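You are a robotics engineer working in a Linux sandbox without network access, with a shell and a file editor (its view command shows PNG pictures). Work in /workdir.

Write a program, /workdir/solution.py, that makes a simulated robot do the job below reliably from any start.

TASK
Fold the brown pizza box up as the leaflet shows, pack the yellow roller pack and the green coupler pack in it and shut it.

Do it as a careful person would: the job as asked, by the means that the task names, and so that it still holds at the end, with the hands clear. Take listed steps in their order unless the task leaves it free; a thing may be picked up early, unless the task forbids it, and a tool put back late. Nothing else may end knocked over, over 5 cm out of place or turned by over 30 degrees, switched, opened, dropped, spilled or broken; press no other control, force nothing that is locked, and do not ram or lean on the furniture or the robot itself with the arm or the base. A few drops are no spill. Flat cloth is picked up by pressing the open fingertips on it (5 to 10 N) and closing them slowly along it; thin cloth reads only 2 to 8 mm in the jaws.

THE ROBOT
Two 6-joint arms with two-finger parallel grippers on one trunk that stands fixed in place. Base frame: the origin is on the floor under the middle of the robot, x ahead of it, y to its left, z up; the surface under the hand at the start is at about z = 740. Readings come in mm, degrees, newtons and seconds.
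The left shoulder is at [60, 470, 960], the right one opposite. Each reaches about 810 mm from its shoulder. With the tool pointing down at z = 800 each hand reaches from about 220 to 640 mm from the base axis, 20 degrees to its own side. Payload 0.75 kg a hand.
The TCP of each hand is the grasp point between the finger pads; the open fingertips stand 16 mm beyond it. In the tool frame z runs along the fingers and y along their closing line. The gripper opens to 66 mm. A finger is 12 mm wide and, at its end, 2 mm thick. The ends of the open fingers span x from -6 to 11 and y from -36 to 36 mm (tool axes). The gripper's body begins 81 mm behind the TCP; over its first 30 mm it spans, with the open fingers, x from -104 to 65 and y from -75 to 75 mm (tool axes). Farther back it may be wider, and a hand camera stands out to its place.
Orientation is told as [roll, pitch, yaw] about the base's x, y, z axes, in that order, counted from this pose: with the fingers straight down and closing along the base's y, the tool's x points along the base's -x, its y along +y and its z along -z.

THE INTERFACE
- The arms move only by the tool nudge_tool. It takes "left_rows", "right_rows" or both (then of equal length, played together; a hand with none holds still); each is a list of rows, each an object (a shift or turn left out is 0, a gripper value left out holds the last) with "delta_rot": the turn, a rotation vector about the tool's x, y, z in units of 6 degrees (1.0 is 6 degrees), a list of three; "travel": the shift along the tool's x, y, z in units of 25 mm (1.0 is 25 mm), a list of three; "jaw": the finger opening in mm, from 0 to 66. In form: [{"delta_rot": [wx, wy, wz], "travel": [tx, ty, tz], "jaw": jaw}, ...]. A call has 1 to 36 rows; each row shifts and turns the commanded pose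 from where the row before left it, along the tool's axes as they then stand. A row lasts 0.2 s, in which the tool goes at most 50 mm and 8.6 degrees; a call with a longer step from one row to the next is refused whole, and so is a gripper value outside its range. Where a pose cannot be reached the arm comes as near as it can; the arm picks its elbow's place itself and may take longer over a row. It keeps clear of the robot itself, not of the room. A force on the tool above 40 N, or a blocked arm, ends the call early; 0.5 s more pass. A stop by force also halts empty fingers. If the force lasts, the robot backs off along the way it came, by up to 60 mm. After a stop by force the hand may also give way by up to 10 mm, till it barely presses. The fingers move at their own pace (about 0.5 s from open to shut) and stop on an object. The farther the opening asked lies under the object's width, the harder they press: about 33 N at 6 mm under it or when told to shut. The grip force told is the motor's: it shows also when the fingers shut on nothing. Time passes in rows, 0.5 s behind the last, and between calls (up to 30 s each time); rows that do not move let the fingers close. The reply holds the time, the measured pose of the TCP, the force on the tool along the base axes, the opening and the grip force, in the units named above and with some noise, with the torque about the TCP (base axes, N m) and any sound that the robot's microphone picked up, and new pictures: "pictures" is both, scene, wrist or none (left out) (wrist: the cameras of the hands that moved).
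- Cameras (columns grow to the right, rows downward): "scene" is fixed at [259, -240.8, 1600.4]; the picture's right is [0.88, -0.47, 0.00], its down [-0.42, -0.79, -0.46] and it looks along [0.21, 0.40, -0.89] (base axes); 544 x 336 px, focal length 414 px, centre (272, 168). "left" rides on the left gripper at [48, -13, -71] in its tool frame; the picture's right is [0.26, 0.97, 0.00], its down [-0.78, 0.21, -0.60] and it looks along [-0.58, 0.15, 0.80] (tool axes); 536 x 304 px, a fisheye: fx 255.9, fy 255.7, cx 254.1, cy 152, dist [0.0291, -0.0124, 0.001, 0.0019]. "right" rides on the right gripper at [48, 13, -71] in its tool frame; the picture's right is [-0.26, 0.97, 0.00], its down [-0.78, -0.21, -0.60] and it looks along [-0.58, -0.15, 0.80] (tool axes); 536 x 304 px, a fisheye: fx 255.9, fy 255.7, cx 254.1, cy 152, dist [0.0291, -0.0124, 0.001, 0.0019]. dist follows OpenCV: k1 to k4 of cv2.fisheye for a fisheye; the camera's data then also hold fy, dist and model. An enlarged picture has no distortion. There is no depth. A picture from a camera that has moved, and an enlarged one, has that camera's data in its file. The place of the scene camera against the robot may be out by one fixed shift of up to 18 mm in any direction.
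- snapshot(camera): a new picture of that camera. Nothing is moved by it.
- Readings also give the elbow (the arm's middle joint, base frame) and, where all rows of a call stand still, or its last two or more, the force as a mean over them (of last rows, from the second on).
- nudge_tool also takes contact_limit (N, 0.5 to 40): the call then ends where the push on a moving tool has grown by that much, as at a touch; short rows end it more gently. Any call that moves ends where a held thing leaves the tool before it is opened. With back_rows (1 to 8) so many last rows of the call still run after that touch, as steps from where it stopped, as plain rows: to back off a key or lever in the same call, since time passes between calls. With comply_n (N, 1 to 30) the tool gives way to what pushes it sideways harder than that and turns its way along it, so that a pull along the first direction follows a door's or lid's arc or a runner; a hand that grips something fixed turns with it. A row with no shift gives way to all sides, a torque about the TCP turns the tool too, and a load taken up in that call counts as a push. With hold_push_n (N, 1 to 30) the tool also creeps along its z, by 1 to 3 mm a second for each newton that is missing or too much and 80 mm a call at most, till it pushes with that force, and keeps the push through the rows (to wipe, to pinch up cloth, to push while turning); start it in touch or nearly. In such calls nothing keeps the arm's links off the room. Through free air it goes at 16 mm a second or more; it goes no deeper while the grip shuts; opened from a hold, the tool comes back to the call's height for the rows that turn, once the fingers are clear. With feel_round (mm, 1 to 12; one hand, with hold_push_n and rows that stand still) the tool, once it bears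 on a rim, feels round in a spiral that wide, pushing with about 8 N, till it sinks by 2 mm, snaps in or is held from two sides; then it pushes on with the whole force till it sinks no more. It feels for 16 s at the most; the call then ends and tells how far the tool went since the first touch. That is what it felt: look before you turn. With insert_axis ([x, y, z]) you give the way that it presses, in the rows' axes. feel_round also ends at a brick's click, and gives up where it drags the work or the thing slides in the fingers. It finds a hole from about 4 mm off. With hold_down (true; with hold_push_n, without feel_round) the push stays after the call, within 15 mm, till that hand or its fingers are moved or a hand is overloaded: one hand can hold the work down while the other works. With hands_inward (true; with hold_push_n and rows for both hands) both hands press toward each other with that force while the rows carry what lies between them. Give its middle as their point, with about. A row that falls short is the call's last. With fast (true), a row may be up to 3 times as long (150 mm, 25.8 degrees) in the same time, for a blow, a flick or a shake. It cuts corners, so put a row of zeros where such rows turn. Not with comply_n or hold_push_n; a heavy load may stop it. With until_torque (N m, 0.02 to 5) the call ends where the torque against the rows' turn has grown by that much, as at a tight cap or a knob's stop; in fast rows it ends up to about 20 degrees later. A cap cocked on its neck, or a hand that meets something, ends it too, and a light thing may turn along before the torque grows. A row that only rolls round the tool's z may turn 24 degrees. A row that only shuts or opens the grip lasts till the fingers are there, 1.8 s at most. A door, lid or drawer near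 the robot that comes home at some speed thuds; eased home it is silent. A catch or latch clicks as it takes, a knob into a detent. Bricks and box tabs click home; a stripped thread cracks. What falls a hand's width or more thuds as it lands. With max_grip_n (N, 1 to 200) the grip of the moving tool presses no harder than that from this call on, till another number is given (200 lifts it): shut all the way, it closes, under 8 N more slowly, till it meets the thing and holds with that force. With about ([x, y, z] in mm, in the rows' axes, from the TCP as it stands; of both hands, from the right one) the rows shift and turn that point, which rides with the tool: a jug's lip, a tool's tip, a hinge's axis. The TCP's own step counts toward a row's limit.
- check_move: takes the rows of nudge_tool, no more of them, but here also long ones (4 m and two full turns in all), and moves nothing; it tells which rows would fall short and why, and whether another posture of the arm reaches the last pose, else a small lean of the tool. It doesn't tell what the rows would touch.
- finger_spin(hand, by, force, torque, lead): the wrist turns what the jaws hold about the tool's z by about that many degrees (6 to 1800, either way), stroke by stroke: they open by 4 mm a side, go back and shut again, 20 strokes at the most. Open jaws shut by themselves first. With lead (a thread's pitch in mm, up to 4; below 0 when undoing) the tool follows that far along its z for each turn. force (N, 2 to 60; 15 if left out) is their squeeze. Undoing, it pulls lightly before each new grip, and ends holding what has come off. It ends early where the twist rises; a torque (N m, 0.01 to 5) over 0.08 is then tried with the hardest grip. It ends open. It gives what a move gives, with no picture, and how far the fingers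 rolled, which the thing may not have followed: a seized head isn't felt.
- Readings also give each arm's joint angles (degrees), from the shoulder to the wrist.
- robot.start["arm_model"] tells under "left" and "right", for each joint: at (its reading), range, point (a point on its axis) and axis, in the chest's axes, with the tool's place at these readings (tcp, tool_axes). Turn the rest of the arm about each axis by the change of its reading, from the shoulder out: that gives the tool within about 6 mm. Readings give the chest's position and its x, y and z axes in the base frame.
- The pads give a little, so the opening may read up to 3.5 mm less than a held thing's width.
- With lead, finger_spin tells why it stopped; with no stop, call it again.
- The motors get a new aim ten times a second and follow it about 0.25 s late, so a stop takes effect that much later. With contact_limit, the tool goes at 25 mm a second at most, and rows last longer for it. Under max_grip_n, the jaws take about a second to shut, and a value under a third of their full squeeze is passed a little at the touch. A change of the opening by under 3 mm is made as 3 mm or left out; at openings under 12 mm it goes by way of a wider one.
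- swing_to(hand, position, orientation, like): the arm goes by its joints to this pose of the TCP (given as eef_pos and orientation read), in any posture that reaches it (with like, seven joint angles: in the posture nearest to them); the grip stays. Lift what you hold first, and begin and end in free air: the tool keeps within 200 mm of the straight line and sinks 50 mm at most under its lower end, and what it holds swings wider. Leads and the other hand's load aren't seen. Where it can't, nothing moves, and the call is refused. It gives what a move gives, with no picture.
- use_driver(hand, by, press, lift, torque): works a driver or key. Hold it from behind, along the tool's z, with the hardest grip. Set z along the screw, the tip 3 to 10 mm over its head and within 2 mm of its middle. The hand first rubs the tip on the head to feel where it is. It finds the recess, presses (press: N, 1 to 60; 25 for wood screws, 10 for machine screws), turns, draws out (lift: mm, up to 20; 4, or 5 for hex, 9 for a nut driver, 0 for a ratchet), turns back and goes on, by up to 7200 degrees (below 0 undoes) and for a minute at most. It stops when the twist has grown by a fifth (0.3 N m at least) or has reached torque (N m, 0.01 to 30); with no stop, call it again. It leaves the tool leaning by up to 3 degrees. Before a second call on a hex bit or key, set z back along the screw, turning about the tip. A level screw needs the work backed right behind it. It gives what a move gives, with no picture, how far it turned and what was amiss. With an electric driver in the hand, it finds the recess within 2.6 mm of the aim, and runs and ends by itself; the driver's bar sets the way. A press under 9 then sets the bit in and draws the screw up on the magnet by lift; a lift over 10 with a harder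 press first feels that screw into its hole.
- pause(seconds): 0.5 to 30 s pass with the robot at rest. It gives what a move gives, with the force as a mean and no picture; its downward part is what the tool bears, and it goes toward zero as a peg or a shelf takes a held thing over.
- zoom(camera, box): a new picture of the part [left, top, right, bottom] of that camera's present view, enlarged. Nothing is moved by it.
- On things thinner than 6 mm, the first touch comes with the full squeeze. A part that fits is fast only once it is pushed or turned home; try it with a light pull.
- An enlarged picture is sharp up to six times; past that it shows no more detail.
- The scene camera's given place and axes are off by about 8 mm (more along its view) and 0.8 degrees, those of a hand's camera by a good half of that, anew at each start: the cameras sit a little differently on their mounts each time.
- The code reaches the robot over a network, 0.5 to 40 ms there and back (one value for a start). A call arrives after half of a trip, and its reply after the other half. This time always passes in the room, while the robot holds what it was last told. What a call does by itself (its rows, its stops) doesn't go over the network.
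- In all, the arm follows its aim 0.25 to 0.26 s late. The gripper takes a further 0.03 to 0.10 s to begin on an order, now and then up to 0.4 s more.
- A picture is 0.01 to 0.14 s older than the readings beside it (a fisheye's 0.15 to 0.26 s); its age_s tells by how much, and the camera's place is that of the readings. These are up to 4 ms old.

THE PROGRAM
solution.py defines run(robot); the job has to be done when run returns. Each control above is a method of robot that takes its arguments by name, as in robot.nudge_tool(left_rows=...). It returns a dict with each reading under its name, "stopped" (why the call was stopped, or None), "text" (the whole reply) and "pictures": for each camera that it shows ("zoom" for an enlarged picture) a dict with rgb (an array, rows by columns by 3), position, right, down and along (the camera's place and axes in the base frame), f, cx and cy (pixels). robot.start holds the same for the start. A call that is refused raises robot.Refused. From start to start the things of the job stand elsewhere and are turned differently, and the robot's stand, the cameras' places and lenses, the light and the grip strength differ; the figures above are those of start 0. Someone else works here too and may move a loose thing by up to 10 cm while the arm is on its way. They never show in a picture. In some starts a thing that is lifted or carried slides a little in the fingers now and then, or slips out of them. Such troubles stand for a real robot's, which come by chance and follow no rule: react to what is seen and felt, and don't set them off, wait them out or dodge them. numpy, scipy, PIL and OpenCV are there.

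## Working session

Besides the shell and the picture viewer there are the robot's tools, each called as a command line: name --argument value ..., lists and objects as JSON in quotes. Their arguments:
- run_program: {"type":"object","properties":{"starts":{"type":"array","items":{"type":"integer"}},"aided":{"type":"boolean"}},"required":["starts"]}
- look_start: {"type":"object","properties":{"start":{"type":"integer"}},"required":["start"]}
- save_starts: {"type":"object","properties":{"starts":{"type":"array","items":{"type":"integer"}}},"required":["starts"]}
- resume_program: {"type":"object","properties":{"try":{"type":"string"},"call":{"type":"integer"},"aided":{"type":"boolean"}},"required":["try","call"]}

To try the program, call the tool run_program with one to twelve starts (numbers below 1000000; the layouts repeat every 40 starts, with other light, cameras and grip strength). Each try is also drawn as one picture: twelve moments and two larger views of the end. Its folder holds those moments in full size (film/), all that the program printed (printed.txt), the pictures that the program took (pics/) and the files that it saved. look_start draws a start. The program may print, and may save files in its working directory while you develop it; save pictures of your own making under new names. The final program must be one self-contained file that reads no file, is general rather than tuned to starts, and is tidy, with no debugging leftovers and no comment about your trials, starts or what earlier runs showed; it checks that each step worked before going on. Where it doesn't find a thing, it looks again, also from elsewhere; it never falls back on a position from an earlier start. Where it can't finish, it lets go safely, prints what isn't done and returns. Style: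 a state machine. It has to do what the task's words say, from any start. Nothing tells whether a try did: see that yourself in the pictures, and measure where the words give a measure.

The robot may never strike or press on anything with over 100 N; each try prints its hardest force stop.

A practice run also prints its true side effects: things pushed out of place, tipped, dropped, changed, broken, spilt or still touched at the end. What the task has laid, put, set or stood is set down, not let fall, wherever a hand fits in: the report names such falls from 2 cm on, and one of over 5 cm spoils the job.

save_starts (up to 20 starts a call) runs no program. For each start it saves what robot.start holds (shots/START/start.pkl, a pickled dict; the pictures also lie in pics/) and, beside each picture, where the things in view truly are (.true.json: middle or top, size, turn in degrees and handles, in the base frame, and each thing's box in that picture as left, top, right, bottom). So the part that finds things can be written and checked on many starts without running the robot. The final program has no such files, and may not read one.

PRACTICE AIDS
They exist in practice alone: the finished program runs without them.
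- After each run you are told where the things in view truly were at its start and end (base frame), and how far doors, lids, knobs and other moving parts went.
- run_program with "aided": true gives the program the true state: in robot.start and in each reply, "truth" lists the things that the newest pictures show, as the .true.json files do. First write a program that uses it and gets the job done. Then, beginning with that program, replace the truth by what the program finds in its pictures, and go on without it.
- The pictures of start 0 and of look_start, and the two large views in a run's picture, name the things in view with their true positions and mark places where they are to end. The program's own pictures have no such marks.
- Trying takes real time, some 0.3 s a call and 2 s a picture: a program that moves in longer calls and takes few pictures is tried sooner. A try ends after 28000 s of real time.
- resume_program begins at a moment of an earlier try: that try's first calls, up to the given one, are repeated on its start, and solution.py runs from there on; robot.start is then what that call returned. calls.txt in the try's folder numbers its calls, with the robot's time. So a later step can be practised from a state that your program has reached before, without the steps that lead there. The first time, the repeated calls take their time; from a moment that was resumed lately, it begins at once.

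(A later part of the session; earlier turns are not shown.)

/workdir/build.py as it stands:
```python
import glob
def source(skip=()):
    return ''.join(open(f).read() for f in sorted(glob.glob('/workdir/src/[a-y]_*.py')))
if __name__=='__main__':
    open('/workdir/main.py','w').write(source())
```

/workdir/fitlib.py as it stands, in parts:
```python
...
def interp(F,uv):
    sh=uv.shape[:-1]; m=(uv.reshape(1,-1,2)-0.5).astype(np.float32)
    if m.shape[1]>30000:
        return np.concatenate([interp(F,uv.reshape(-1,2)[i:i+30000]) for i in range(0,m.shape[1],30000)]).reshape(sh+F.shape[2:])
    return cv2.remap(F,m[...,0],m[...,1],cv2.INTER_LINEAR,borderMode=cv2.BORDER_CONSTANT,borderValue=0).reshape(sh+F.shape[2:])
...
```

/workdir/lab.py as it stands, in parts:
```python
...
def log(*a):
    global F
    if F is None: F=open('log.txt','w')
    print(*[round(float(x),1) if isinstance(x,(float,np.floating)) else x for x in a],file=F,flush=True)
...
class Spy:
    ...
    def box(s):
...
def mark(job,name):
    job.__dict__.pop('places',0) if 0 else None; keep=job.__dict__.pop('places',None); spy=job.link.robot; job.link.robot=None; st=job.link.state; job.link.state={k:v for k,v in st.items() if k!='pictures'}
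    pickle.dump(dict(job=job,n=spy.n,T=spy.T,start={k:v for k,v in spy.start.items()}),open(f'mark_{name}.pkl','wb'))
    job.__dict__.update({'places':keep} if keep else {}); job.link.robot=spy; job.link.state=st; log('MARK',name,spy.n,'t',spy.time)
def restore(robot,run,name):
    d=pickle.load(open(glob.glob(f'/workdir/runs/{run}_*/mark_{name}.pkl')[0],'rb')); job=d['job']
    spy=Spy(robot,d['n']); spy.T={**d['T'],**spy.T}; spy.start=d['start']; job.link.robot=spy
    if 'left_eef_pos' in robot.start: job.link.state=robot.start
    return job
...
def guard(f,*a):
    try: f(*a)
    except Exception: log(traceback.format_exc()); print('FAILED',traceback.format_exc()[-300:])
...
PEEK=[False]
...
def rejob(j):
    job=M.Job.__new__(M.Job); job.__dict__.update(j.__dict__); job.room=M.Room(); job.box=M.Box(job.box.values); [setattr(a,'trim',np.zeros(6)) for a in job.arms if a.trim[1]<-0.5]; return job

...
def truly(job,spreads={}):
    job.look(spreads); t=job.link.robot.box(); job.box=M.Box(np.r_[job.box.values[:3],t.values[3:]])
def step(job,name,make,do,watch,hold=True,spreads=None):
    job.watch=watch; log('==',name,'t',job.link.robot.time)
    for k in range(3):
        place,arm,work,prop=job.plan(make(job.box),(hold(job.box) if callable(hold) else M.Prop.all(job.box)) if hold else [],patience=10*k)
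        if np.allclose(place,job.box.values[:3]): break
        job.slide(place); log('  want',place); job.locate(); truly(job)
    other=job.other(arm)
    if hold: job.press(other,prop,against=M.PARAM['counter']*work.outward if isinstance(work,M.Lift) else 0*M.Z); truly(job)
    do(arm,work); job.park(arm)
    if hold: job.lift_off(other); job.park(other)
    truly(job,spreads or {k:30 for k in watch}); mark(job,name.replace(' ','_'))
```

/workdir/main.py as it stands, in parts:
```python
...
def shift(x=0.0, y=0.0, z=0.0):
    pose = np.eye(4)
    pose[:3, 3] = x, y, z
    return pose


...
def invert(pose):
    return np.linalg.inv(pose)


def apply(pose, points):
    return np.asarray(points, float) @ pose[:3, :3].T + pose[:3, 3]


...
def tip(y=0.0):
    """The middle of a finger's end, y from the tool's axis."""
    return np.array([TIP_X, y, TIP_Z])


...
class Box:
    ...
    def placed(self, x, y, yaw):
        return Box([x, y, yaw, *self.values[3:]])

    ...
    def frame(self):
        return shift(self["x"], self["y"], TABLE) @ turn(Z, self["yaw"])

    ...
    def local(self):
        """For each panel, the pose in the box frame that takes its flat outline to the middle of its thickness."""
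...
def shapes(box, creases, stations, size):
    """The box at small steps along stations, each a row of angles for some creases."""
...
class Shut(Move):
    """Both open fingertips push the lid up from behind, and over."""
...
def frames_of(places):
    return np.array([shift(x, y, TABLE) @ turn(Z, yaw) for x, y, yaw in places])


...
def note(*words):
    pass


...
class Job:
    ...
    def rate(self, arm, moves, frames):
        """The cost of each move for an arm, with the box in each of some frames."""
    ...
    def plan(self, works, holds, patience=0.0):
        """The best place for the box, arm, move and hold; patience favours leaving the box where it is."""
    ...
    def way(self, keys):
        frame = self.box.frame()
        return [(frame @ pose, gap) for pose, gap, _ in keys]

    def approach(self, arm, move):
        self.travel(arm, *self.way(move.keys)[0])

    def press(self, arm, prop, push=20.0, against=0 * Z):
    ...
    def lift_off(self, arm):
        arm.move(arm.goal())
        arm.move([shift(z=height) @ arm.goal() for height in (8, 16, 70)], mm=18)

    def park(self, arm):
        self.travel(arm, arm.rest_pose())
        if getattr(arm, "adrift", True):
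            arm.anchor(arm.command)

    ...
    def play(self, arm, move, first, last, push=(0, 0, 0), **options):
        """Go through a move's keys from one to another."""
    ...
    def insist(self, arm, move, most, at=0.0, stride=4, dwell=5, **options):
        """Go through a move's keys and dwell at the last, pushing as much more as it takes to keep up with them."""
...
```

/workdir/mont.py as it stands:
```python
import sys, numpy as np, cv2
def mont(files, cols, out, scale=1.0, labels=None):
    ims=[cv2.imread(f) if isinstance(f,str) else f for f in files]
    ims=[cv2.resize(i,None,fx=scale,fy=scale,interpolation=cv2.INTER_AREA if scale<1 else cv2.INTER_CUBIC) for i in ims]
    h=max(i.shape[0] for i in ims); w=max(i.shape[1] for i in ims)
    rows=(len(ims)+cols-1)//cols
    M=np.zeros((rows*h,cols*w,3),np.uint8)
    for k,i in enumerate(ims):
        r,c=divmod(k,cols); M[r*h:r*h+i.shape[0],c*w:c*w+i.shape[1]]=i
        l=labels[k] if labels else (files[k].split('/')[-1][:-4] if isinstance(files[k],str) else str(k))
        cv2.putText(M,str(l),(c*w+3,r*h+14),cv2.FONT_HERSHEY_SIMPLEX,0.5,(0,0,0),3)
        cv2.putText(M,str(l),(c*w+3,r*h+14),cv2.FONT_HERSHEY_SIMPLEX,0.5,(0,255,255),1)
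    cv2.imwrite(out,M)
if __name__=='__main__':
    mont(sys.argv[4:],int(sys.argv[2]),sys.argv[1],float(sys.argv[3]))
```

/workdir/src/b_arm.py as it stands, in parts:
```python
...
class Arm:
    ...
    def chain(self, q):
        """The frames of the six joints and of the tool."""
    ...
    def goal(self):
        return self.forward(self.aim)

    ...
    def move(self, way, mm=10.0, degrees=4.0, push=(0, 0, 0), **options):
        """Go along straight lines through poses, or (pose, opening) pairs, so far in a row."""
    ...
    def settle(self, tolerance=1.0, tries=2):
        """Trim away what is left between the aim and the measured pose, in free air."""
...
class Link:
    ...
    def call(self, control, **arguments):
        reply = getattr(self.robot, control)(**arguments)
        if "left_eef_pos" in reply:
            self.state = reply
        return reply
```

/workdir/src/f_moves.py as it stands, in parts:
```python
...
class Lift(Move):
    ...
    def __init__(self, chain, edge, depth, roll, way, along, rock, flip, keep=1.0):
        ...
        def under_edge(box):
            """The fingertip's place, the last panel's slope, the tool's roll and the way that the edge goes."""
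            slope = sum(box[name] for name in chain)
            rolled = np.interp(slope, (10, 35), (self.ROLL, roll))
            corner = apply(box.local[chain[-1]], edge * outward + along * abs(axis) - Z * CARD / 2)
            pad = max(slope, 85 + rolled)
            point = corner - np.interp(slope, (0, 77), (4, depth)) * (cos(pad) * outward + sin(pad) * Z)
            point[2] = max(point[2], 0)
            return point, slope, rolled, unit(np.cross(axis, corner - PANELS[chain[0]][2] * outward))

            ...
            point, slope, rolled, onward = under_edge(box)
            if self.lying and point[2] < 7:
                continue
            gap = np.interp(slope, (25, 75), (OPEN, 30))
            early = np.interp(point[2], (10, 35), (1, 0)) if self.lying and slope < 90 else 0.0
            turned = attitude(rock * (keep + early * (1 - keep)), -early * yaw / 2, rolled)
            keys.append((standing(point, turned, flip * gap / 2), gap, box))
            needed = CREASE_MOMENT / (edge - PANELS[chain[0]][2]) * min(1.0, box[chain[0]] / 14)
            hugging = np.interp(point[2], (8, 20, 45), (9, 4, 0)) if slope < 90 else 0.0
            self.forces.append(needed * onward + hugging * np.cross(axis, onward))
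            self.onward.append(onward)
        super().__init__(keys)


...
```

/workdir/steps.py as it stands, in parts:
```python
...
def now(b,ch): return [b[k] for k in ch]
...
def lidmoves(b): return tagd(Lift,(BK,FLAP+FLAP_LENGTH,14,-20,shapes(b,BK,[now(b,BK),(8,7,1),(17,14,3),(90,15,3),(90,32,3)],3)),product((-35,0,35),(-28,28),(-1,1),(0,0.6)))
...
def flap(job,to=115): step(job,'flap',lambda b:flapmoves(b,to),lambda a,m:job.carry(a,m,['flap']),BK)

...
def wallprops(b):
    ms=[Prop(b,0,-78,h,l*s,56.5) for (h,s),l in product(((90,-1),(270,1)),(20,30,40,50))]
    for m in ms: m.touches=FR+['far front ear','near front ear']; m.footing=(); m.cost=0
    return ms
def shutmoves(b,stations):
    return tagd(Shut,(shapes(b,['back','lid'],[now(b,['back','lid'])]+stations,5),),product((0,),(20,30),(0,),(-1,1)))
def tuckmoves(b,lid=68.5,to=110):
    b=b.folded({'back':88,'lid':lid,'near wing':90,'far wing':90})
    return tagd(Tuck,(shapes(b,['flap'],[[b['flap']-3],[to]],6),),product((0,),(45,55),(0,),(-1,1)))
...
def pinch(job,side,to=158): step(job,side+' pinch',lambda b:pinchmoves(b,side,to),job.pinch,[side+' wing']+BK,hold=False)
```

```bash
cd /workdir && grep insist runs/053_start6/log.txt | head -8; grep -n "insist\|edge\|rock\|yaw\|up " runs/048_start6/log.txt | head -9; python3 - <<'EOF'
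from steps import *
import pickle
job=rejob(pickle.load(open('runs/046_start6/mark_curl.pkl','rb'))['job'])
b=job.box; L=job.arms[0]
m=[m for m in lidmoves(b) if m.tag==(0,28,1,0.6)][0]
for k,f in list(zip(m.keys,m.forces))[:16]: print(now(k[2],BK),apply(k[0],tip(k[1]/2)),f)
EOF
```

```text
  476 insist e [4 1 1] g 66 F 8 [7, 6, 1] 0.0 | 
  477 insist e [2 0 1] g 66 F 6 [12, 10, 2] -0.6 | 
  478 insist e [1 1 0] g 57 F 6 [20, 14, 3] -1.3 | 
  479 insist e [1 0 2] g 48 F 6 [32, 14, 3] -1.1 | 
  480 insist e [1 2 0] g 42 F 6 [43, 14, 3] -1.6 | 
  481 insist e [ 0 -1  0] g 32 F 9 [55, 15, 3] -1.3 | 
  482 insist e [ 1  3 -1] g 29 F 9 [67, 15, 3] -1.6 | 
  483 insist e [-1  1 -1] g 29 F 12 [78, 15, 3] -0.8 | 
6:  475 edge e [1 6 0] g 66 F 17 | back=0.0 lid=-0.0 flap=0.0
7:  477 rock e [2 2 1] g 66 F 21 | back=0.4 lid=1.0 flap=0.0
8:  479 yaw e [3 0 1] g 66 F 15 | back=0.4 lid=1.0 flap=0.0
9:  481 up e [3 0 0] g 66 F 12 | back=1.1 lid=2.1 flap=0.0
10:  483 insist e [1 0 1] g 66 F 8 [7, 6, 1] 0.0 | back=6.5 lid=6.0 flap=0.6
11:  485 insist e [2 2 2] g 66 F 8 [12, 10, 2] -0.3 | back=12 lid=11 flap=1.8
12:  487 insist e [0 3 0] g 58 F 6 [20, 14, 3] -0.9 | back=19 lid=14 flap=2.8
13:  489 insist e [0 2 1] g 49 F 7 [32, 14, 3] -0.2 | back=30 lid=16 flap=3.0
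14:  491 insist e [0 0 2] g 41 F 4 [43, 14, 3] -0.1 | back=42 lid=17 flap=3.0
[np.float64(-0.0), np.float64(0.0), np.float64(0.0)] [  0.  349.7  60. ] [0. 0. 0.]
[np.float64(-0.0), np.float64(0.0), np.float64(0.0)] [  0.  339.7   0. ] [0. 0. 0.]
[np.float64(2.6666666666666665), np.float64(2.3333333333333335), np.float64(0.3333333333333333)] [  0.  331.8  18. ] [ 0.  -5.9 -0.3]
[np.float64(4.0), np.float64(3.5), np.float64(0.5)] [  0.  330.8  27.2] [ 0.  -3.2 -0.1]
[np.float64(5.333333333333333), np.float64(4.666666666666667), np.float64(0.6666666666666666)] [  0.  329.3  36.4] [ 0.  -1.7  0.1]
[np.float64(6.666666666666667), np.float64(5.833333333333333), np.float64(0.8333333333333334)] [  0.  327.3  46. ] [ 0.  -0.2  0.4]
[np.float64(8.0), np.float64(7.0), np.float64(1.0)] [  0.  324.8  55.5] [ 0.  -0.1  0.5]
[np.float64(9.5), np.float64(8.166666666666666), np.float64(1.3333333333333333)] [  0.  321.7  65.7] [ 0.  -0.2  0.6]
[np.float64(11.0), np.float64(9.333333333333334), np.float64(1.6666666666666665)] [  0.  318.1  75.7] [ 0.  -0.2  0.6]
[np.float64(12.5), np.float64(10.5), np.float64(2.0)] [  0.  314.   85.6] [ 0.  -0.3  0.7]
[np.float64(14.0), np.float64(11.666666666666668), np.float64(2.333333333333333)] [  0.  309.4  95.3] [ 0.  -0.3  0.8]
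[np.float64(15.5), np.float64(12.833333333333332), np.float64(2.666666666666667)] [  0.  304.4 104.9] [ 0.  -0.4  0.8]
[np.float64(17.0), np.float64(14.0), np.float64(3.0)] [  0.  298.9 114.2] [ 0.  -0.4  0.8]
[np.float64(19.92), np.float64(14.04), np.float64(3.0)] [  0.  292.3 125. ] [ 0.  -0.5  0.7]
[np.float64(22.84), np.float64(14.08), np.float64(3.0)] [  0.  285.1 135.6] [ 0.  -0.5  0.7]
[np.float64(25.759999999999998), np.float64(14.12), np.float64(3.0)] [  0.  277.5 145.7] [ 0.  -0.5  0.7]
```

```bash
cd /workdir && python3 - <<'EOF'
s=open('src/f_moves.py').read()
s=s.replace('''            hugging = np.interp(point[2], (8, 20, 45), (9, 4, 0)) if slope < 90 else 0.0
''','''            hugging = max(np.interp(point[2], (8, 20, 45), (9, 4, 0)) * (slope < 90), np.interp(slope, (20, 55), (5, 0)))
''')
s=s.replace('''            rolled = np.interp(slope, (10, 35), (self.ROLL, roll))
            corner = apply(box.local[chain[-1]], edge * outward + along * abs(axis) - Z * CARD / 2)
''','''            corner = apply(box.local[chain[-1]], edge * outward + along * abs(axis) - Z * CARD / 2)
            rolled = np.interp(max(slope, 0.6 * corner[2]), (10, 35), (self.ROLL, roll))
''')
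open('src/f_moves.py','w').write(s)
EOF
```

```text
(no output)
```

resume_program --try "046_start6" --call 453 --aided true

```text
start 6: the program ran to its end; ended at 896 s after 117 calls; force stops 1, the hardest at 40 N; side effects: none; picture: runs/054_start6/film.png
truly, at the start (base frame, mm): brown pizza box middle [380.0, 126.0, 741.0], turned -5.0 degrees; yellow roller pack middle [556.0, -203.0, 757.0], turned 99.0 degrees; brown pizza box inside top [381.0, 128.0, 743.0], turned -5.0 degrees; green coupler pack middle [447.0, -221.0, 757.0], turned 99.0 degrees; brown pizza box back wall middle [390.0, 234.0, 741.0], turned to -0.0 degrees (shut 90.0, open 0.0); brown pizza box left back ear middle [272.0, 244.0, 741.0], turned to 0.0 degrees (shut 90.0, open 0.0); brown pizza box left side middle [263.0, 136.0, 741.0], turned to -0.0 degrees (shut 90.0, open 0.0); brown pizza box right back ear middle [507.0, 224.0, 741.0], turned to 0.0 degrees (shut 90.0, open 0.0); brown pizza box right side middle [498.0, 117.0, 741.0], turned to 0.0 degrees (shut 90.0, open 0.0); brown pizza box lid middle [398.0, 337.0, 741.0], turned to 0.0 degrees (shut 90.0, open 0.0); brown pizza box front wall middle [371.0, 19.0, 741.0], turned to -0.0 degrees (shut 90.0, open 0.0); brown pizza box left lid wing middle [291.0, 349.0, 741.0], turned to 0.0 degrees (shut 90.0, open 0.0); brown pizza box left front ear middle [254.0, 29.0, 741.0], turned to -0.0 degrees (shut 90.0, open 0.0); brown pizza box right lid wing middle [506.0, 331.0, 741.0], turned to 0.0 degrees (shut 90.0, open 0.0); brown pizza box wall top middle [369.0, -11.0, 741.0], turned to -0.0 degrees (shut 90.0, open 0.0); brown pizza box right front ear middle [489.0, 9.0, 741.0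], turned to -0.0 degrees (shut 90.0, open 0.0)
truly, at the end (base frame, mm): brown pizza box middle [282.0, 75.0, 741.0], turned -5.0 degrees; yellow roller pack middle [556.0, -203.0, 757.0], turned 99.0 degrees; brown pizza box inside top [282.0, 77.0, 743.0], turned -5.0 degrees; green coupler pack middle [447.0, -221.0, 757.0], turned 99.0 degrees; brown pizza box lid flap middle [301.0, 312.0, 905.0], turned to -21.2 degrees (shut 90.0, open 0.0); brown pizza box left lid wing middle [206.0, 239.0, 850.0], turned to 84.3 degrees (shut 90.0, open 0.0); brown pizza box lid middle [296.0, 245.0, 834.0], turned to 12.5 degrees (shut 90.0, open 0.0)
truly, parts that move: brown pizza box back wall turns from 90 (shut) to 0 (open) degrees: -0 at the start, -0 to 90.5 on the way, 38.8 at the end; brown pizza box left back ear turns from 90 (shut) to 0 (open) degrees: 0 at the start, 0 to 90 on the way, 86 at the end; brown pizza box left side turns from 90 (shut) to 0 (open) degrees: -0 at the start, -0 to 90.2 on the way, 89.8 at the end; brown pizza box right back ear turns from 90 (shut) to 0 (open) degrees: 0 at the start, 0 to 90 on the way, 86.3 at the end; brown pizza box right side turns from 90 (shut) to 0 (open) degrees: 0 at the start, 0 to 90.2 on the way, 90 at the end; brown pizza box lid turns from 90 (shut) to 0 (open) degrees: 0 at the start, 0 to 31.6 on the way, 12.5 at the end; brown pizza box front wall turns from 90 (shut) to 0 (open) degrees: -0 at the start, -0 to 90.5 on the way, 89.5 at the end; brown pizza box left lid wing turns from 90 (shut) to 0 (open) degrees: 0 at the start, 0 to 145.7 on the way, 84.3 at the end
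```

```bash
cd /workdir && d=$(ls -d runs/* | tail -1); grep -v insist $d/log.txt | cut -c1-170 ; python3 mont.py view/m.png 4 0.62 $(ls $d/pk*.png | tail -12)
```

```text
458 look [344.1  66.2  -4. ] err [ 0.1 -1.8 -1. ] fit 129  | front=90 top=81 inner=98 FW=90 FFE=90 FBE=85 NW=90 NFE=90 NBE=85
== lidlift t 672.5
plan 9.6 [344.1  66.2  -4. ] left (0, 28, 1, 0.6) crowd 0.0 hold [  0. -78.] 0
  ! 464 nudge_tool stopped in row 2 (right hand): the force on the tool passed its limit at 40 N (the readings are from after the stop); the commanded pose is now the mea
466 look [346.4  66.   -3.5] err [ 2.4 -2.6  0. ] fit 99  | front=90 top=81 inner=98 FW=90 FFE=90 FBE=85 NW=90 NFE=90 NBE=85
  472 down e [2 0 0] g 66 F 11 | 
  473 edge e [2 2 0] g 66 F 15 | 
  474 rock e [4 2 1] g 66 F 19 | 
  475 yaw e [7 0 1] g 66 F 12 | 
  476 up e [ 7 -1  2] g 66 F 12 | 
500 look [345.2  67.5  -4.5] err [ 0.2 -1.5 -0.5] fit 143 back=41±1.1 lid=17±1.8 flap=-3±3.1 | front=90 top=81 inner=98 back=43 lid=14 FW=90 FFE=90 FBE=87 NW=90 NFE=90 NB
MARK lidlift 500 t 752.2
== near wing t 752.2
plan 19.4 [345.2  67.5  -4.5] left (40, 1, -15) crowd 7.6 hold [40. 25.] 32.0
507 look [344.8  67.7  -4.5] err [ 0.4 -0.9 -0.5] fit 140  | front=90 top=81 inner=98 back=43 lid=14 FW=90 FFE=90 FBE=87 NW=90 NFE=90 NBE=86
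  511 play e [-1 -3  3] g 60 F 3 [0, 14] | NWg=0.0 back=43 lid=14 flap=1.5
  515 gripped e [-3 -2  0] g 7 F 6 | NWg=17 back=46 lid=15 flap=1.4
  517 play e [-4  3 -4] g 3 F 11 [155, 14] | NWg=146 back=30 lid=6.3 flap=-29
  519 dwelt e [-4  3 -3] g 3 F 10 | NWg=146 back=31 lid=5.2 flap=-30
  521 play e [ 0  1 -1] g 2 F 10 [97, 14] | NWg=96 back=46 lid=10 flap=-14
528 look [344.7  66.7  -4.5] err [-0.3 -1.3 -0.5] fit 132 back=43±1.9 lid=8±2.8 flap=33±1.3 NWg=81±0.4 | front=90 top=81 inner=98 back=42 lid=10 flap=-14 FW=90 FFE=90 FBE
MARK near_wing 528 t 812.2
== far wing t 812.2
plan 26.7 [290.   70.   -4.5] left (40, 1, 15) crowd 7.6 hold [ 0. 25.] 18.0
  537 slid e [-7  3  1] g 66 F 12 [ 0. 25.  3.] 0.0 0.0 | FWg=0.0 back=38 lid=11 flap=-14
  want [290.   70.   -4.5]
543 look [281.4  74.4  -6.4] err [-2.6 -0.6 -1.4] fit 103  | front=90 top=81 inner=98 back=38 lid=11 flap=-14 FW=90 FFE=90 FBE=86 NW=90 NWg=84 NFE=90 NBE=86
544 look [281.5  74.6  -6.3] err [-2.5 -0.4 -1.3] fit 103  | front=90 top=81 inner=98 back=38 lid=11 flap=-14 FW=90 FFE=90 FBE=86 NW=90 NWg=84 NFE=90 NBE=86
plan 17.3 [281.5  74.6  -6.3] left (40, 1, 15) crowd 7.6 hold [40. 25.] 32.0
551 look [281.4  74.3  -6.5] err [-2.4 -0.1 -1.2] fit 131  | front=90 top=81 inner=98 back=38 lid=11 flap=-14 FW=90 FFE=90 FBE=86 NW=90 NWg=84 NFE=90 NBE=86
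  554 play e [-1 -1  1] g 60 F 15 [0, 11] | FWg=0.0 back=38 lid=11 flap=-14
  557 gripped e [ 0 -3  3] g 6 F 8 | FWg=20 back=44 lid=12 flap=-14
  559 play e [3 6 0] g 2 F 15 [155, 11] | FWg=151 back=55 lid=7.7 flap=-42
  561 dwelt e [2 6 0] g 2 F 14 | FWg=152 back=55 lid=7.0 flap=-42
  563 play e [-2  3  1] g 2 F 11 [97, 11] | FWg=96 back=39 lid=13 flap=-21
570 look [279.6  74.3  -5.7] err [-2.4 -0.7 -0.7] fit 128 back=42±1.4 lid=11±2.2 flap=-29±1.8 FWg=83±0.4 | front=90 top=81 inner=98 back=39 lid=12 flap=-21 FW=90 FWg=88 F
MARK far_wing 570 t 896.5
```

```bash
cd /workdir && python3 - <<'EOF'
s=open('lab.py').read()
s=s.replace("job.press(other,prop,against","job.press(other,prop,20 if prop.spot[2]<10 else 14,against")
open('lab.py','w').write(s)
EOF
cat > solution.py <<'EOF'
import sys; sys.path.insert(0,'/workdir')
from steps import *
def run(robot): guard(body,robot)
def body(robot):
    job=rejob(restore(robot,'054','far_wing')); PEEK[0]=True
    pinch(job,'near',158)
    flap(job,118)
EOF
```

```text
(no output)
```

resume_program --try "054_start6" --call 570 --aided true

```text
start 6: the program ran to its end; ended at 1042 s after 71 calls; force stops 1, the hardest at 40 N; side effects: none; picture: runs/055_start6/film.png
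truly, at the start (base frame, mm): brown pizza box middle [380.0, 126.0, 741.0], turned -5.0 degrees; yellow roller pack middle [556.0, -203.0, 757.0], turned 99.0 degrees; brown pizza box inside top [381.0, 128.0, 743.0], turned -5.0 degrees; green coupler pack middle [447.0, -221.0, 757.0], turned 99.0 degrees; brown pizza box back wall middle [390.0, 234.0, 741.0], turned to -0.0 degrees (shut 90.0, open 0.0); brown pizza box left back ear middle [272.0, 244.0, 741.0], turned to 0.0 degrees (shut 90.0, open 0.0); brown pizza box left side middle [263.0, 136.0, 741.0], turned to -0.0 degrees (shut 90.0, open 0.0); brown pizza box right back ear middle [507.0, 224.0, 741.0], turned to 0.0 degrees (shut 90.0, open 0.0); brown pizza box right side middle [498.0, 117.0, 741.0], turned to 0.0 degrees (shut 90.0, open 0.0); brown pizza box lid middle [398.0, 337.0, 741.0], turned to 0.0 degrees (shut 90.0, open 0.0); brown pizza box front wall middle [371.0, 19.0, 741.0], turned to -0.0 degrees (shut 90.0, open 0.0); brown pizza box left lid wing middle [291.0, 349.0, 741.0], turned to 0.0 degrees (shut 90.0, open 0.0); brown pizza box left front ear middle [254.0, 29.0, 741.0], turned to -0.0 degrees (shut 90.0, open 0.0); brown pizza box right lid wing middle [506.0, 331.0, 741.0], turned to 0.0 degrees (shut 90.0, open 0.0); brown pizza box wall top middle [369.0, -11.0, 741.0], turned to -0.0 degrees (shut 90.0, open 0.0); brown pizza box right front ear middle [489.0, 9.0, 741.0], turned to -0.0 degrees (shut 90.0, open 0.0)
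truly, at the end (base frame, mm): brown pizza box middle [427.0, 80.0, 741.0], turned -14.0 degrees; yellow roller pack middle [556.0, -203.0, 757.0], turned 99.0 degrees; brown pizza box inside top [427.0, 82.0, 743.0], turned -14.0 degrees; green coupler pack middle [447.0, -221.0, 757.0], turned 99.0 degrees; brown pizza box left lid wing middle [380.0, 262.0, 843.0], turned to 84.2 degrees (shut 90.0, open 0.0); brown pizza box lid flap middle [480.0, 296.0, 902.0], turned to 66.0 degrees (shut 90.0, open 0.0)
truly, parts that move: brown pizza box back wall turns from 90 (shut) to 0 (open) degrees: -0 at the start, -0 to 90.5 on the way, 33.5 at the end; brown pizza box left back ear turns from 90 (shut) to 0 (open) degrees: 0 at the start, 0 to 90 on the way, 85.3 at the end; brown pizza box left side turns from 90 (shut) to 0 (open) degrees: -0 at the start, -0 to 90.2 on the way, 89.8 at the end; brown pizza box right back ear turns from 90 (shut) to 0 (open) degrees: 0 at the start, 0 to 90 on the way, 85.6 at the end; brown pizza box right side turns from 90 (shut) to 0 (open) degrees: 0 at the start, 0 to 90.2 on the way, 90 at the end; brown pizza box lid turns from 90 (shut) to 0 (open) degrees: 0 at the start, 0 to 31.6 on the way, 13 at the end; brown pizza box front wall turns from 90 (shut) to 0 (open) degrees: -0 at the start, -0 to 90.5 on the way, 89.5 at the end; brown pizza box left lid wing turns from 90 (shut) to 0 (open) degrees: 0 at the start, 0 to 145.7 on the way, 84.2 at the end
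```

```bash
cd /workdir && d=$(ls -d runs/* | tail -1); grep -v insist $d/log.txt | cut -c1-190 ; python3 mont.py view/m.png 4 0.62 $(ls $d/pk*.png | tail -12)
```

```text
== near pinch t 896.5
plan 33.1 [510.  190.   -5.7] left (50, -1) crowd 12.2 hold None None
  579 slid e [ -2 -10  -2] g 66 F 24 [ 0. 25.  3.] 0.0 0.0 | NWg=84 back=36 lid=11 flap=-21
  want [510.  190.   -5.7]
585 look [509.3 179.8  -5.5] err [ 2.3 -3.2 -0.5] fit 95  | front=90 top=81 inner=98 back=36 lid=11 flap=-21 FW=90 FWg=87 FFE=90 FBE=86 NW=90 NWg=84 NFE=90 NBE=86
586 look [509.3 179.7  -5.5] err [ 2.3 -3.3 -0.5] fit 95  | front=90 top=81 inner=98 back=36 lid=11 flap=-21 FW=90 FWg=87 FFE=90 FBE=86 NW=90 NWg=84 NFE=90 NBE=86
plan 12.2 [509.3 179.7  -5.5] left (50, -1) crowd 12.2 hold None None
  589 play e [-1 -2  0] g 66 F 7 [84, 11] | NWg=84 back=36 lid=11 flap=-21
  591 astride e [ 0 -2  0] g 66 F 6 | NWg=84 back=36 lid=11 flap=-21
  593 play e [-1  0  0] g 15 F 10 [158, 11] | NWg=85 back=39 lid=12 flap=-21
  595 dwelt e [-1  0  0] g 15 F 7 0.0 | NWg=84 back=39 lid=12 flap=-21
  597 play e [ 0 -1 -2] g 66 F 3 [84, 11] | NWg=84 back=39 lid=12 flap=-21
599 look [518.  175.9 -12.1] err [ 1.  -3.1 -0.1] fit 117 back=65±2.4 lid=-21±3.0 flap=-15±2.5 NWg=81±0.4 | front=90 top=81 inner=98 back=39 lid=12 flap=-21 FW=90 FWg=87 FFE=90 FBE=86 NW=90 
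MARK near_pinch 599 t 956.7
== flap t 956.7
plan 21.6 [420.   70.  -12.1] left (0, 90, -1, 20) crowd 0.0 hold [ 0. 25.] 32.0
  607 slid e [4 7 0] g 66 F 19 [ 0. 25.  3.] 0.0 0.0 | back=37 lid=12 flap=-21
  want [420.   70.  -12.1]
613 look [428.3  77.8 -14.8] err [ 2.3 -2.2 -0.8] fit 67  | front=90 top=81 inner=98 back=36 lid=12 flap=-21 FW=90 FWg=87 FFE=90 FBE=86 NW=90 NWg=84 NFE=90 NBE=86
614 look [428.5  77.7 -14.7] err [ 2.5 -2.3 -0.7] fit 69  | front=90 top=81 inner=98 back=36 lid=12 flap=-21 FW=90 FWg=87 FFE=90 FBE=86 NW=90 NWg=84 NFE=90 NBE=86
plan 14.8 [428.5  77.7 -14.7] left (30, 110, -1, 20) crowd 0.0 hold [ 0. 25.] 32.0
621 look [428.7  76.  -13.9] err [ 2.9 -2.8 -0.1] fit 86  | front=90 top=81 inner=98 back=36 lid=11 flap=-21 FW=90 FWg=87 FFE=90 FBE=86 NW=90 NWg=84 NFE=90 NBE=86
  624 play e [-3 -4 -1] g 44 F 7 [-21] | back=36 lid=11 flap=-21
  628 gripped e [ 1  0 -1] g 2 F 10 | back=36 lid=12 flap=-21
  630 play e [ 1 -3  1] g 2 F 9 [118] | back=19 lid=13 flap=115
  632 dwelt e [ 1 -4  2] g 2 F 8 | back=19 lid=13 flap=115
  634 play e [ 0 -3  0] g 2 F 6 [78] | back=36 lid=13 flap=76
641 look [427.5  77.1 -14.5] err [ 0.5 -2.9 -0.5] fit 88 back=38±1.5 lid=10±2.7 flap=67±0.9 | front=90 top=81 inner=98 back=34 lid=13 flap=66 FW=90 FWg=87 FFE=90 FBE=86 NW=90 NWg=84 NFE=90 N
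MARK flap 641 t 1041.7
```

```bash
cd /workdir; ls runs | tail -3; python3 mont.py view/m.png 3 0.8 runs/055_start6/pk58[9].png runs/055_start6/pk59[1357].png runs/055_start6/ov641_0.png
```

```text
053_start6
054_start6
055_start6
```

View /workdir/view/m.png

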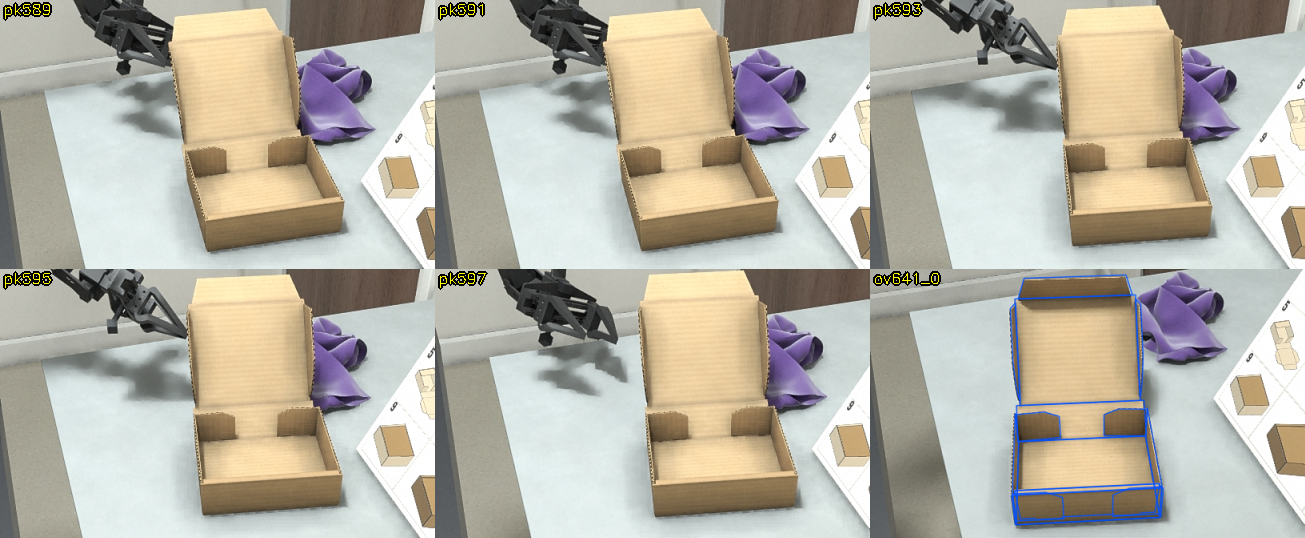

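```bash
cd /workdir && cat > solution.py <<'EOF'
import sys; sys.path.insert(0,'/workdir')
from steps import *
def run(robot): guard(body,robot)
def body(robot):
    job=rejob(restore(robot,'055','flap')); PEEK[0]=True; job.watch=BK+['near wing','far wing']
    L,R=job.arms; b=job.box
    place,arm,S,P=job.plan(shutmoves(b,[(55,18),(90,22),(90,48)]),wallprops(b),patience=50)
    job.press(R,P,12,against=2*Y); truly(job)
    job.approach(L,S); job.play(L,S,1,1,mm=14); L.settle(2.0); note('beside',job,L)
    job.insist(L,S,3,stride=3,dwell=1,mm=8)
    job.S=S; truly(job); mark(job,'half')
EOF
```

```text
(no output)
```

resume_program --try "055_start6" --call 641 --aided true

```text
start 6: the program ran to its end; ended at 1072 s after 31 calls; force stops 0; side effects: spares box front is still touched; spares box lid is still touched; picture: runs/056_start6/film.png
truly, at the start (base frame, mm): brown pizza box middle [380.0, 126.0, 741.0], turned -5.0 degrees; yellow roller pack middle [556.0, -203.0, 757.0], turned 99.0 degrees; brown pizza box inside top [381.0, 128.0, 743.0], turned -5.0 degrees; green coupler pack middle [447.0, -221.0, 757.0], turned 99.0 degrees; brown pizza box back wall middle [390.0, 234.0, 741.0], turned to -0.0 degrees (shut 90.0, open 0.0); brown pizza box left back ear middle [272.0, 244.0, 741.0], turned to 0.0 degrees (shut 90.0, open 0.0); brown pizza box left side middle [263.0, 136.0, 741.0], turned to -0.0 degrees (shut 90.0, open 0.0); brown pizza box right back ear middle [507.0, 224.0, 741.0], turned to 0.0 degrees (shut 90.0, open 0.0); brown pizza box right side middle [498.0, 117.0, 741.0], turned to 0.0 degrees (shut 90.0, open 0.0); brown pizza box lid middle [398.0, 337.0, 741.0], turned to 0.0 degrees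 (shut 90.0, open 0.0); brown pizza box front wall middle [371.0, 19.0, 741.0], turned to -0.0 degrees (shut 90.0, open 0.0); brown pizza box left lid wing middle [291.0, 349.0, 741.0], turned to 0.0 degrees (shut 90.0, open 0.0); brown pizza box left front ear middle [254.0, 29.0, 741.0], turned to -0.0 degrees (shut 90.0, open 0.0); brown pizza box right lid wing middle [506.0, 331.0, 741.0], turned to 0.0 degrees (shut 90.0, open 0.0); brown pizza box wall top middle [369.0, -11.0, 741.0], turned to -0.0 degrees (shut 90.0, open 0.0); brown pizza box right front ear middle [489.0, 9.0, 741.0], turned to -0.0 degrees (shut 90.0, open 0.0)
truly, at the end (base frame, mm): brown pizza box middle [427.0, 81.0, 741.0], turned -14.0 degrees; yellow roller pack middle [556.0, -203.0, 757.0], turned 99.0 degrees; green coupler pack middle [447.0, -221.0, 757.0], turned 99.0 degrees; brown pizza box wall top middle [409.0, 5.0, 795.0], turned to 80.9 degrees (shut 90.0, open 0.0); brown pizza box lid middle [433.0, 105.0, 846.0], turned to 47.3 degrees (shut 90.0, open 0.0); brown pizza box front wall middle [408.0, 2.0, 768.0], turned to 90.5 degrees (shut 90.0, open 0.0); brown pizza box lid flap middle [415.0, 30.0, 888.0], turned to 65.9 degrees (shut 90.0, open 0.0); brown pizza box right lid wing middle [515.0, 68.0, 833.0], turned to 87.5 degrees (shut 90.0, open 0.0); brown pizza box left lid wing middle [344.0, 110.0, 833.0], turned to 87.1 degrees (shut 90.0, open 0.0); brown pizza box back wall middle [447.0, 160.0, 768.0], turned to 90.5 degrees (shut 90.0, open 0.0); brown pizza box right back ear middle [506.0, 142.0, 768.0], turned to 90.0 degrees (shut 90.0, open 0.0); brown pizza box left back ear middle [385.0, 172.0, 768.0], turned to 90.0 degrees (shut 90.0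, open 0.0); brown pizza box left side middle [338.0, 103.0, 768.0], turned to 89.8 degrees (shut 90.0, open 0.0); brown pizza box right side middle [516.0, 59.0, 768.0], turned to 90.0 degrees (shut 90.0, open 0.0); small plywood board middle [502.0, -212.0, 744.0], turned 99.0 degrees; box leaflet middle [760.0, -25.0, 873.0], turned -90.0 degrees
truly, parts that move: brown pizza box back wall turns from 90 (shut) to 0 (open) degrees: -0 at the start, -0 to 90.5 on the way, 90.5 at the end; brown pizza box left back ear turns from 90 (shut) to 0 (open) degrees: 0 at the start, 0 to 90 on the way, 90 at the end; brown pizza box left side turns from 90 (shut) to 0 (open) degrees: -0 at the start, -0 to 89.8 on the way, 89.8 at the end; brown pizza box right back ear turns from 90 (shut) to 0 (open) degrees: 0 at the start, 0 to 90 on the way, 90 at the end; brown pizza box right side turns from 90 (shut) to 0 (open) degrees: 0 at the start, 0 to 90 on the way, 90 at the end; brown pizza box lid turns from 90 (shut) to 0 (open) degrees: 0 at the start, 0 to 47.3 on the way, 47.3 at the end; brown pizza box front wall turns from 90 (shut) to 0 (open) degrees: -0 at the start, -0 to 90.5 on the way, 90.5 at the end; brown pizza box left lid wing turns from 90 (shut) to 0 (open) degrees: 0 at the start, 0 to 87.1 on the way, 87.1 at the end
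```

```bash
cd /workdir && d=$(ls -d runs/* | tail -1); cut -c1-190 $d/log.txt; python3 mont.py view/m.png 3 0.8 $(ls $d/pk*.png | tail -6)
```

```text
plan 13.2 [427.5  77.1 -14.5] left (0, 20, 0, 1) crowd 0.0 hold [  0. -78.] 0
649 look [427.9  77.2 -14.1] err [ 0.9 -3.4 -0.6] fit 69  | front=90 top=81 inner=98 back=33 lid=13 flap=66 FW=90 FWg=87 FFE=90 FBE=86 NW=90 NWg=84 NFE=90 NBE=85
  652 play e [ 0 -2  3] g 66 F 5 [34, 13, 66] | back=33 lid=13 flap=66 NWg=84 FWg=87
  655 beside e [-1  0 -2] g 66 F 10 | back=33 lid=13 flap=66 NWg=84 FWg=87
  657 insist e [ 0 -3  2] g 66 F 5 [41, 15, 66] 0.0 | back=46 lid=15 flap=66 NWg=84 FWg=87
  659 insist e [ 0 -2  1] g 66 F 6 [51, 17, 66] -1.1 | back=54 lid=17 flap=66 NWg=84 FWg=87
  661 insist e [-1  1 -1] g 66 F 9 [64, 19, 66] -1.6 | back=64 lid=19 flap=66 NWg=84 FWg=87
  663 insist e [0 0 0] g 66 F 10 [77, 20, 66] -1.4 | back=77 lid=21 flap=66 NWg=84 FWg=87
  665 insist e [-1  0  1] g 66 F 11 [90, 22, 66] -1.5 | back=90 lid=23 flap=66 NWg=84 FWg=87
  667 insist e [1 1 1] g 66 F 12 [90, 35, 66] -1.5 | back=90 lid=35 flap=66 NWg=84 FWg=87
  669 insist e [ 2  4 -1] g 66 F 13 [90, 48, 66] -1.2 | back=90 lid=47 flap=66 NWg=87 FWg=87
  671 insist e [ 2  3 -1] g 66 F 9 [90, 48, 66] -0.1 | back=90 lid=47 flap=66 NWg=87 FWg=88
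672 look [429.3  76.6 -15.7] err [ 2.1 -4.4 -1.8] fit 34  | front=90 top=81 inner=98 back=90 lid=47 flap=66 FW=90 FWg=88 FFE=90 FBE=90 NW=90 NWg=87 NFE=90 NBE=90
MARK half 672 t 1071.6
```

```bash
cd /workdir && cat > solution.py <<'EOF'
import sys; sys.path.insert(0,'/workdir')
from steps import *
def run(robot): guard(body,robot)
def body(robot):
    job=rejob(restore(robot,'056','half')); PEEK[0]=True; job.watch=BK+['near wing','far wing']; spy=job.link.robot
    L,R=job.arms; job.box=job.box.placed(427.5,78,-14.1); b=job.box
    def leg(a,z): return Shut(shapes(b,['back','lid'],[(90,a),(90,z)],4),*job.S.tag)
    Ts=tuckmoves(b); r=job.rate(R,Ts,frames_of([b.values[:3]]))[0]; T=Ts[r.argmin()]; log(r,T.tag)
    R.move(R.goal()); R.move(b.frame()@shift(0,-25,12)@invert(b.frame())@R.goal()); R.move(job.way(T.keys)[0],mm=14); R.settle(1.5)
    note('waiting',job,R); log(spy.box().values[:3])
    job.insist(L,leg(48,68.5),3,stride=2,dwell=1,mm=6); log(spy.box().values[:3])
    for k in range(1,len(T.keys),2): job.play(R,T,k,min(k+1,len(T.keys)-1),mm=5,rest=1); log(spy.box().values[:3])
    job.insist(L,leg(68.5,79),4,stride=2,dwell=1,mm=5); log(spy.box().values[:3])
    R.move(b.frame()@shift(0,-45,15)@invert(b.frame())@R.goal()); note('away',job,R)
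    job.insist(L,leg(79,90),8,stride=2,dwell=2,mm=5); log(spy.box().values[:3])
    L.move(L.goal(),push=-12*Z,rest=3); note('pressed',job,L)
    job.lift_off(L); note('off',job,L); job.park(R); job.park(L); note('parked',job,L)
    job.link.call('pause',seconds=20); note('later',job,L)
EOF
```

```text
(no output)
```

resume_program --try "056_start6" --call 672 --aided true

```text
start 6: the program ran to its end; ended at 1141 s after 52 calls; force stops 0; side effects: none; picture: runs/057_start6/film.png
truly, at the start (base frame, mm): brown pizza box middle [380.0, 126.0, 741.0], turned -5.0 degrees; yellow roller pack middle [556.0, -203.0, 757.0], turned 99.0 degrees; brown pizza box inside top [381.0, 128.0, 743.0], turned -5.0 degrees; green coupler pack middle [447.0, -221.0, 757.0], turned 99.0 degrees; brown pizza box back wall middle [390.0, 234.0, 741.0], turned to -0.0 degrees (shut 90.0, open 0.0); brown pizza box left back ear middle [272.0, 244.0, 741.0], turned to 0.0 degrees (shut 90.0, open 0.0); brown pizza box left side middle [263.0, 136.0, 741.0], turned to -0.0 degrees (shut 90.0, open 0.0); brown pizza box right back ear middle [507.0, 224.0, 741.0], turned to 0.0 degrees (shut 90.0, open 0.0); brown pizza box right side middle [498.0, 117.0, 741.0], turned to 0.0 degrees (shut 90.0, open 0.0); brown pizza box lid middle [398.0, 337.0, 741.0], turned to 0.0 degrees (shut 90.0, open 0.0); brown pizza box front wall middle [371.0, 19.0, 741.0], turned to -0.0 degrees (shut 90.0, open 0.0); brown pizza box left lid wing middle [291.0, 349.0, 741.0], turned to 0.0 degrees (shut 90.0, open 0.0); brown pizza box left front ear middle [254.0, 29.0, 741.0], turned to -0.0 degrees (shut 90.0, open 0.0); brown pizza box right lid wing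 middle [506.0, 331.0, 741.0], turned to 0.0 degrees (shut 90.0, open 0.0); brown pizza box wall top middle [369.0, -11.0, 741.0], turned to -0.0 degrees (shut 90.0, open 0.0); brown pizza box right front ear middle [489.0, 9.0, 741.0], turned to -0.0 degrees (shut 90.0, open 0.0)
truly, at the end (base frame, mm): brown pizza box middle [427.0, 70.0, 742.0], turned -12.0 degrees; yellow roller pack middle [556.0, -203.0, 757.0], turned 99.0 degrees; brown pizza box inside top [428.0, 72.0, 743.0], turned -12.0 degrees; green coupler pack middle [447.0, -221.0, 757.0], turned 99.0 degrees
truly, parts that move: brown pizza box back wall turns from 90 (shut) to 0 (open) degrees: -0 at the start, -0 to 90.5 on the way, 83.2 at the end; brown pizza box left back ear turns from 90 (shut) to 0 (open) degrees: 0 at the start, 0 to 90.1 on the way, 89.2 at the end; brown pizza box left side turns from 90 (shut) to 0 (open) degrees: -0 at the start, -0 to 89.8 on the way, 89.7 at the end; brown pizza box right back ear turns from 90 (shut) to 0 (open) degrees: 0 at the start, 0 to 90 on the way, 89.2 at the end; brown pizza box right side turns from 90 (shut) to 0 (open) degrees: 0 at the start, 0 to 90 on the way, 90 at the end; brown pizza box lid turns from 90 (shut) to 0 (open) degrees: 0 at the start, 0 to 88.1 on the way, 63 at the end; brown pizza box front wall turns from 90 (shut) to 0 (open) degrees: -0 at the start, -0 to 90.5 on the way, 89.5 at the end; brown pizza box left lid wing turns from 90 (shut) to 0 (open) degrees: 0 at the start, 0 to 88 on the way, 87.8 at the end
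```

```bash
cd /workdir && d=$(ls -d runs/* | tail -1); cut -c1-190 $d/log.txt; python3 mont.py view/m.png 4 0.62 $(ls $d/pk*.png | tail -20 | awk 'NR%2==0 || NR>17')
```

```text
[13.7 13.4 10.1 10.7] (0, 55, 0, -1)
  678 waiting e [1 0 1] g 66 F 5 | back=90 lid=48 flap=66 NWg=87 FWg=88
[425.8  78.2 -12.7]
  680 insist e [ 0 -1  1] g 66 F 11 [90, 51, 66] 0.0 | back=90 lid=49 flap=66 NWg=87 FWg=88
  682 insist e [-1 -1  0] g 66 F 11 [90, 58, 66] -0.2 | back=90 lid=55 flap=66 NWg=88 FWg=88
  684 insist e [0 0 0] g 66 F 11 [90, 65, 66] -0.4 | back=90 lid=62 flap=66 NWg=88 FWg=88
  686 insist e [0 0 0] g 66 F 11 [90, 68, 66] -0.5 | back=90 lid=66 flap=66 NWg=88 FWg=88
  688 insist e [0 0 0] g 66 F 11 [90, 68, 66] -0.6 | back=90 lid=66 flap=66 NWg=88 FWg=88
[422.   70.  -12.7]
  690 play e [ 1 -2 -2] g 66 F 9 [63] | back=90 lid=66 flap=84 NWg=88 FWg=88
[422.   69.2 -12.7]
  692 play e [ 1 -2  0] g 66 F 8 [75] | back=90 lid=67 flap=85 NWg=88 FWg=88
[424.2  74.8 -12.7]
  694 play e [ 2 -2 -1] g 66 F 11 [86] | back=90 lid=69 flap=85 NWg=88 FWg=88
[426.4  80.6 -13. ]
  696 play e [ 2 -3  0] g 66 F 10 [98] | back=90 lid=70 flap=84 NWg=88 FWg=88
[427.8  85.6 -13. ]
  698 play e [ 3 -2  0] g 66 F 7 [110] | back=90 lid=71 flap=85 NWg=88 FWg=88
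[429.4  91.6 -13. ]
  700 insist e [1 3 1] g 66 F 9 [90, 72, 66] 0.0 | back=90 lid=73 flap=83 NWg=88 FWg=88
  702 insist e [ 0  4 -2] g 66 F 11 [90, 79, 66] 0.7 | back=90 lid=80 flap=66 NWg=88 FWg=88
  704 insist e [ 0  2 -2] g 66 F 11 [90, 79, 66] -0.0 | back=90 lid=80 flap=66 NWg=88 FWg=88
[428.2  88.2 -13.2]
  706 away e [1 0 2] g 66 F 11 | back=90 lid=80 flap=66 NWg=88 FWg=88
  708 insist e [0 1 0] g 66 F 13 [90, 83, 66] 0.0 | back=90 lid=82 flap=60 NWg=88 FWg=88
  710 insist e [4 2 6] g 66 F 16 [90, 90, 66] 0.0 | back=90 lid=86 flap=31 NWg=88 FWg=88
  712 insist e [5 1 6] g 66 F 12 [90, 90, 66] 2.5 | back=90 lid=87 flap=26 NWg=88 FWg=88
  714 insist e [5 1 4] g 66 F 14 [90, 90, 66] 5.1 | back=90 lid=88 flap=11 NWg=88 FWg=88
[429.   75.2 -12.7]
  716 pressed e [5 1 4] g 66 F 18 | back=90 lid=88 flap=10 NWg=88 FWg=88
  719 off e [3 1 1] g 66 F 6 | back=86 lid=75 flap=34 NWg=88 FWg=88
  722 parked e [-2  0  2] g 66 F 7 | back=83 lid=63 flap=35 NWg=88 FWg=88
  724 later e [-3 -2  2] g 66 F 4 | back=83 lid=63 flap=35 NWg=88 FWg=88
```

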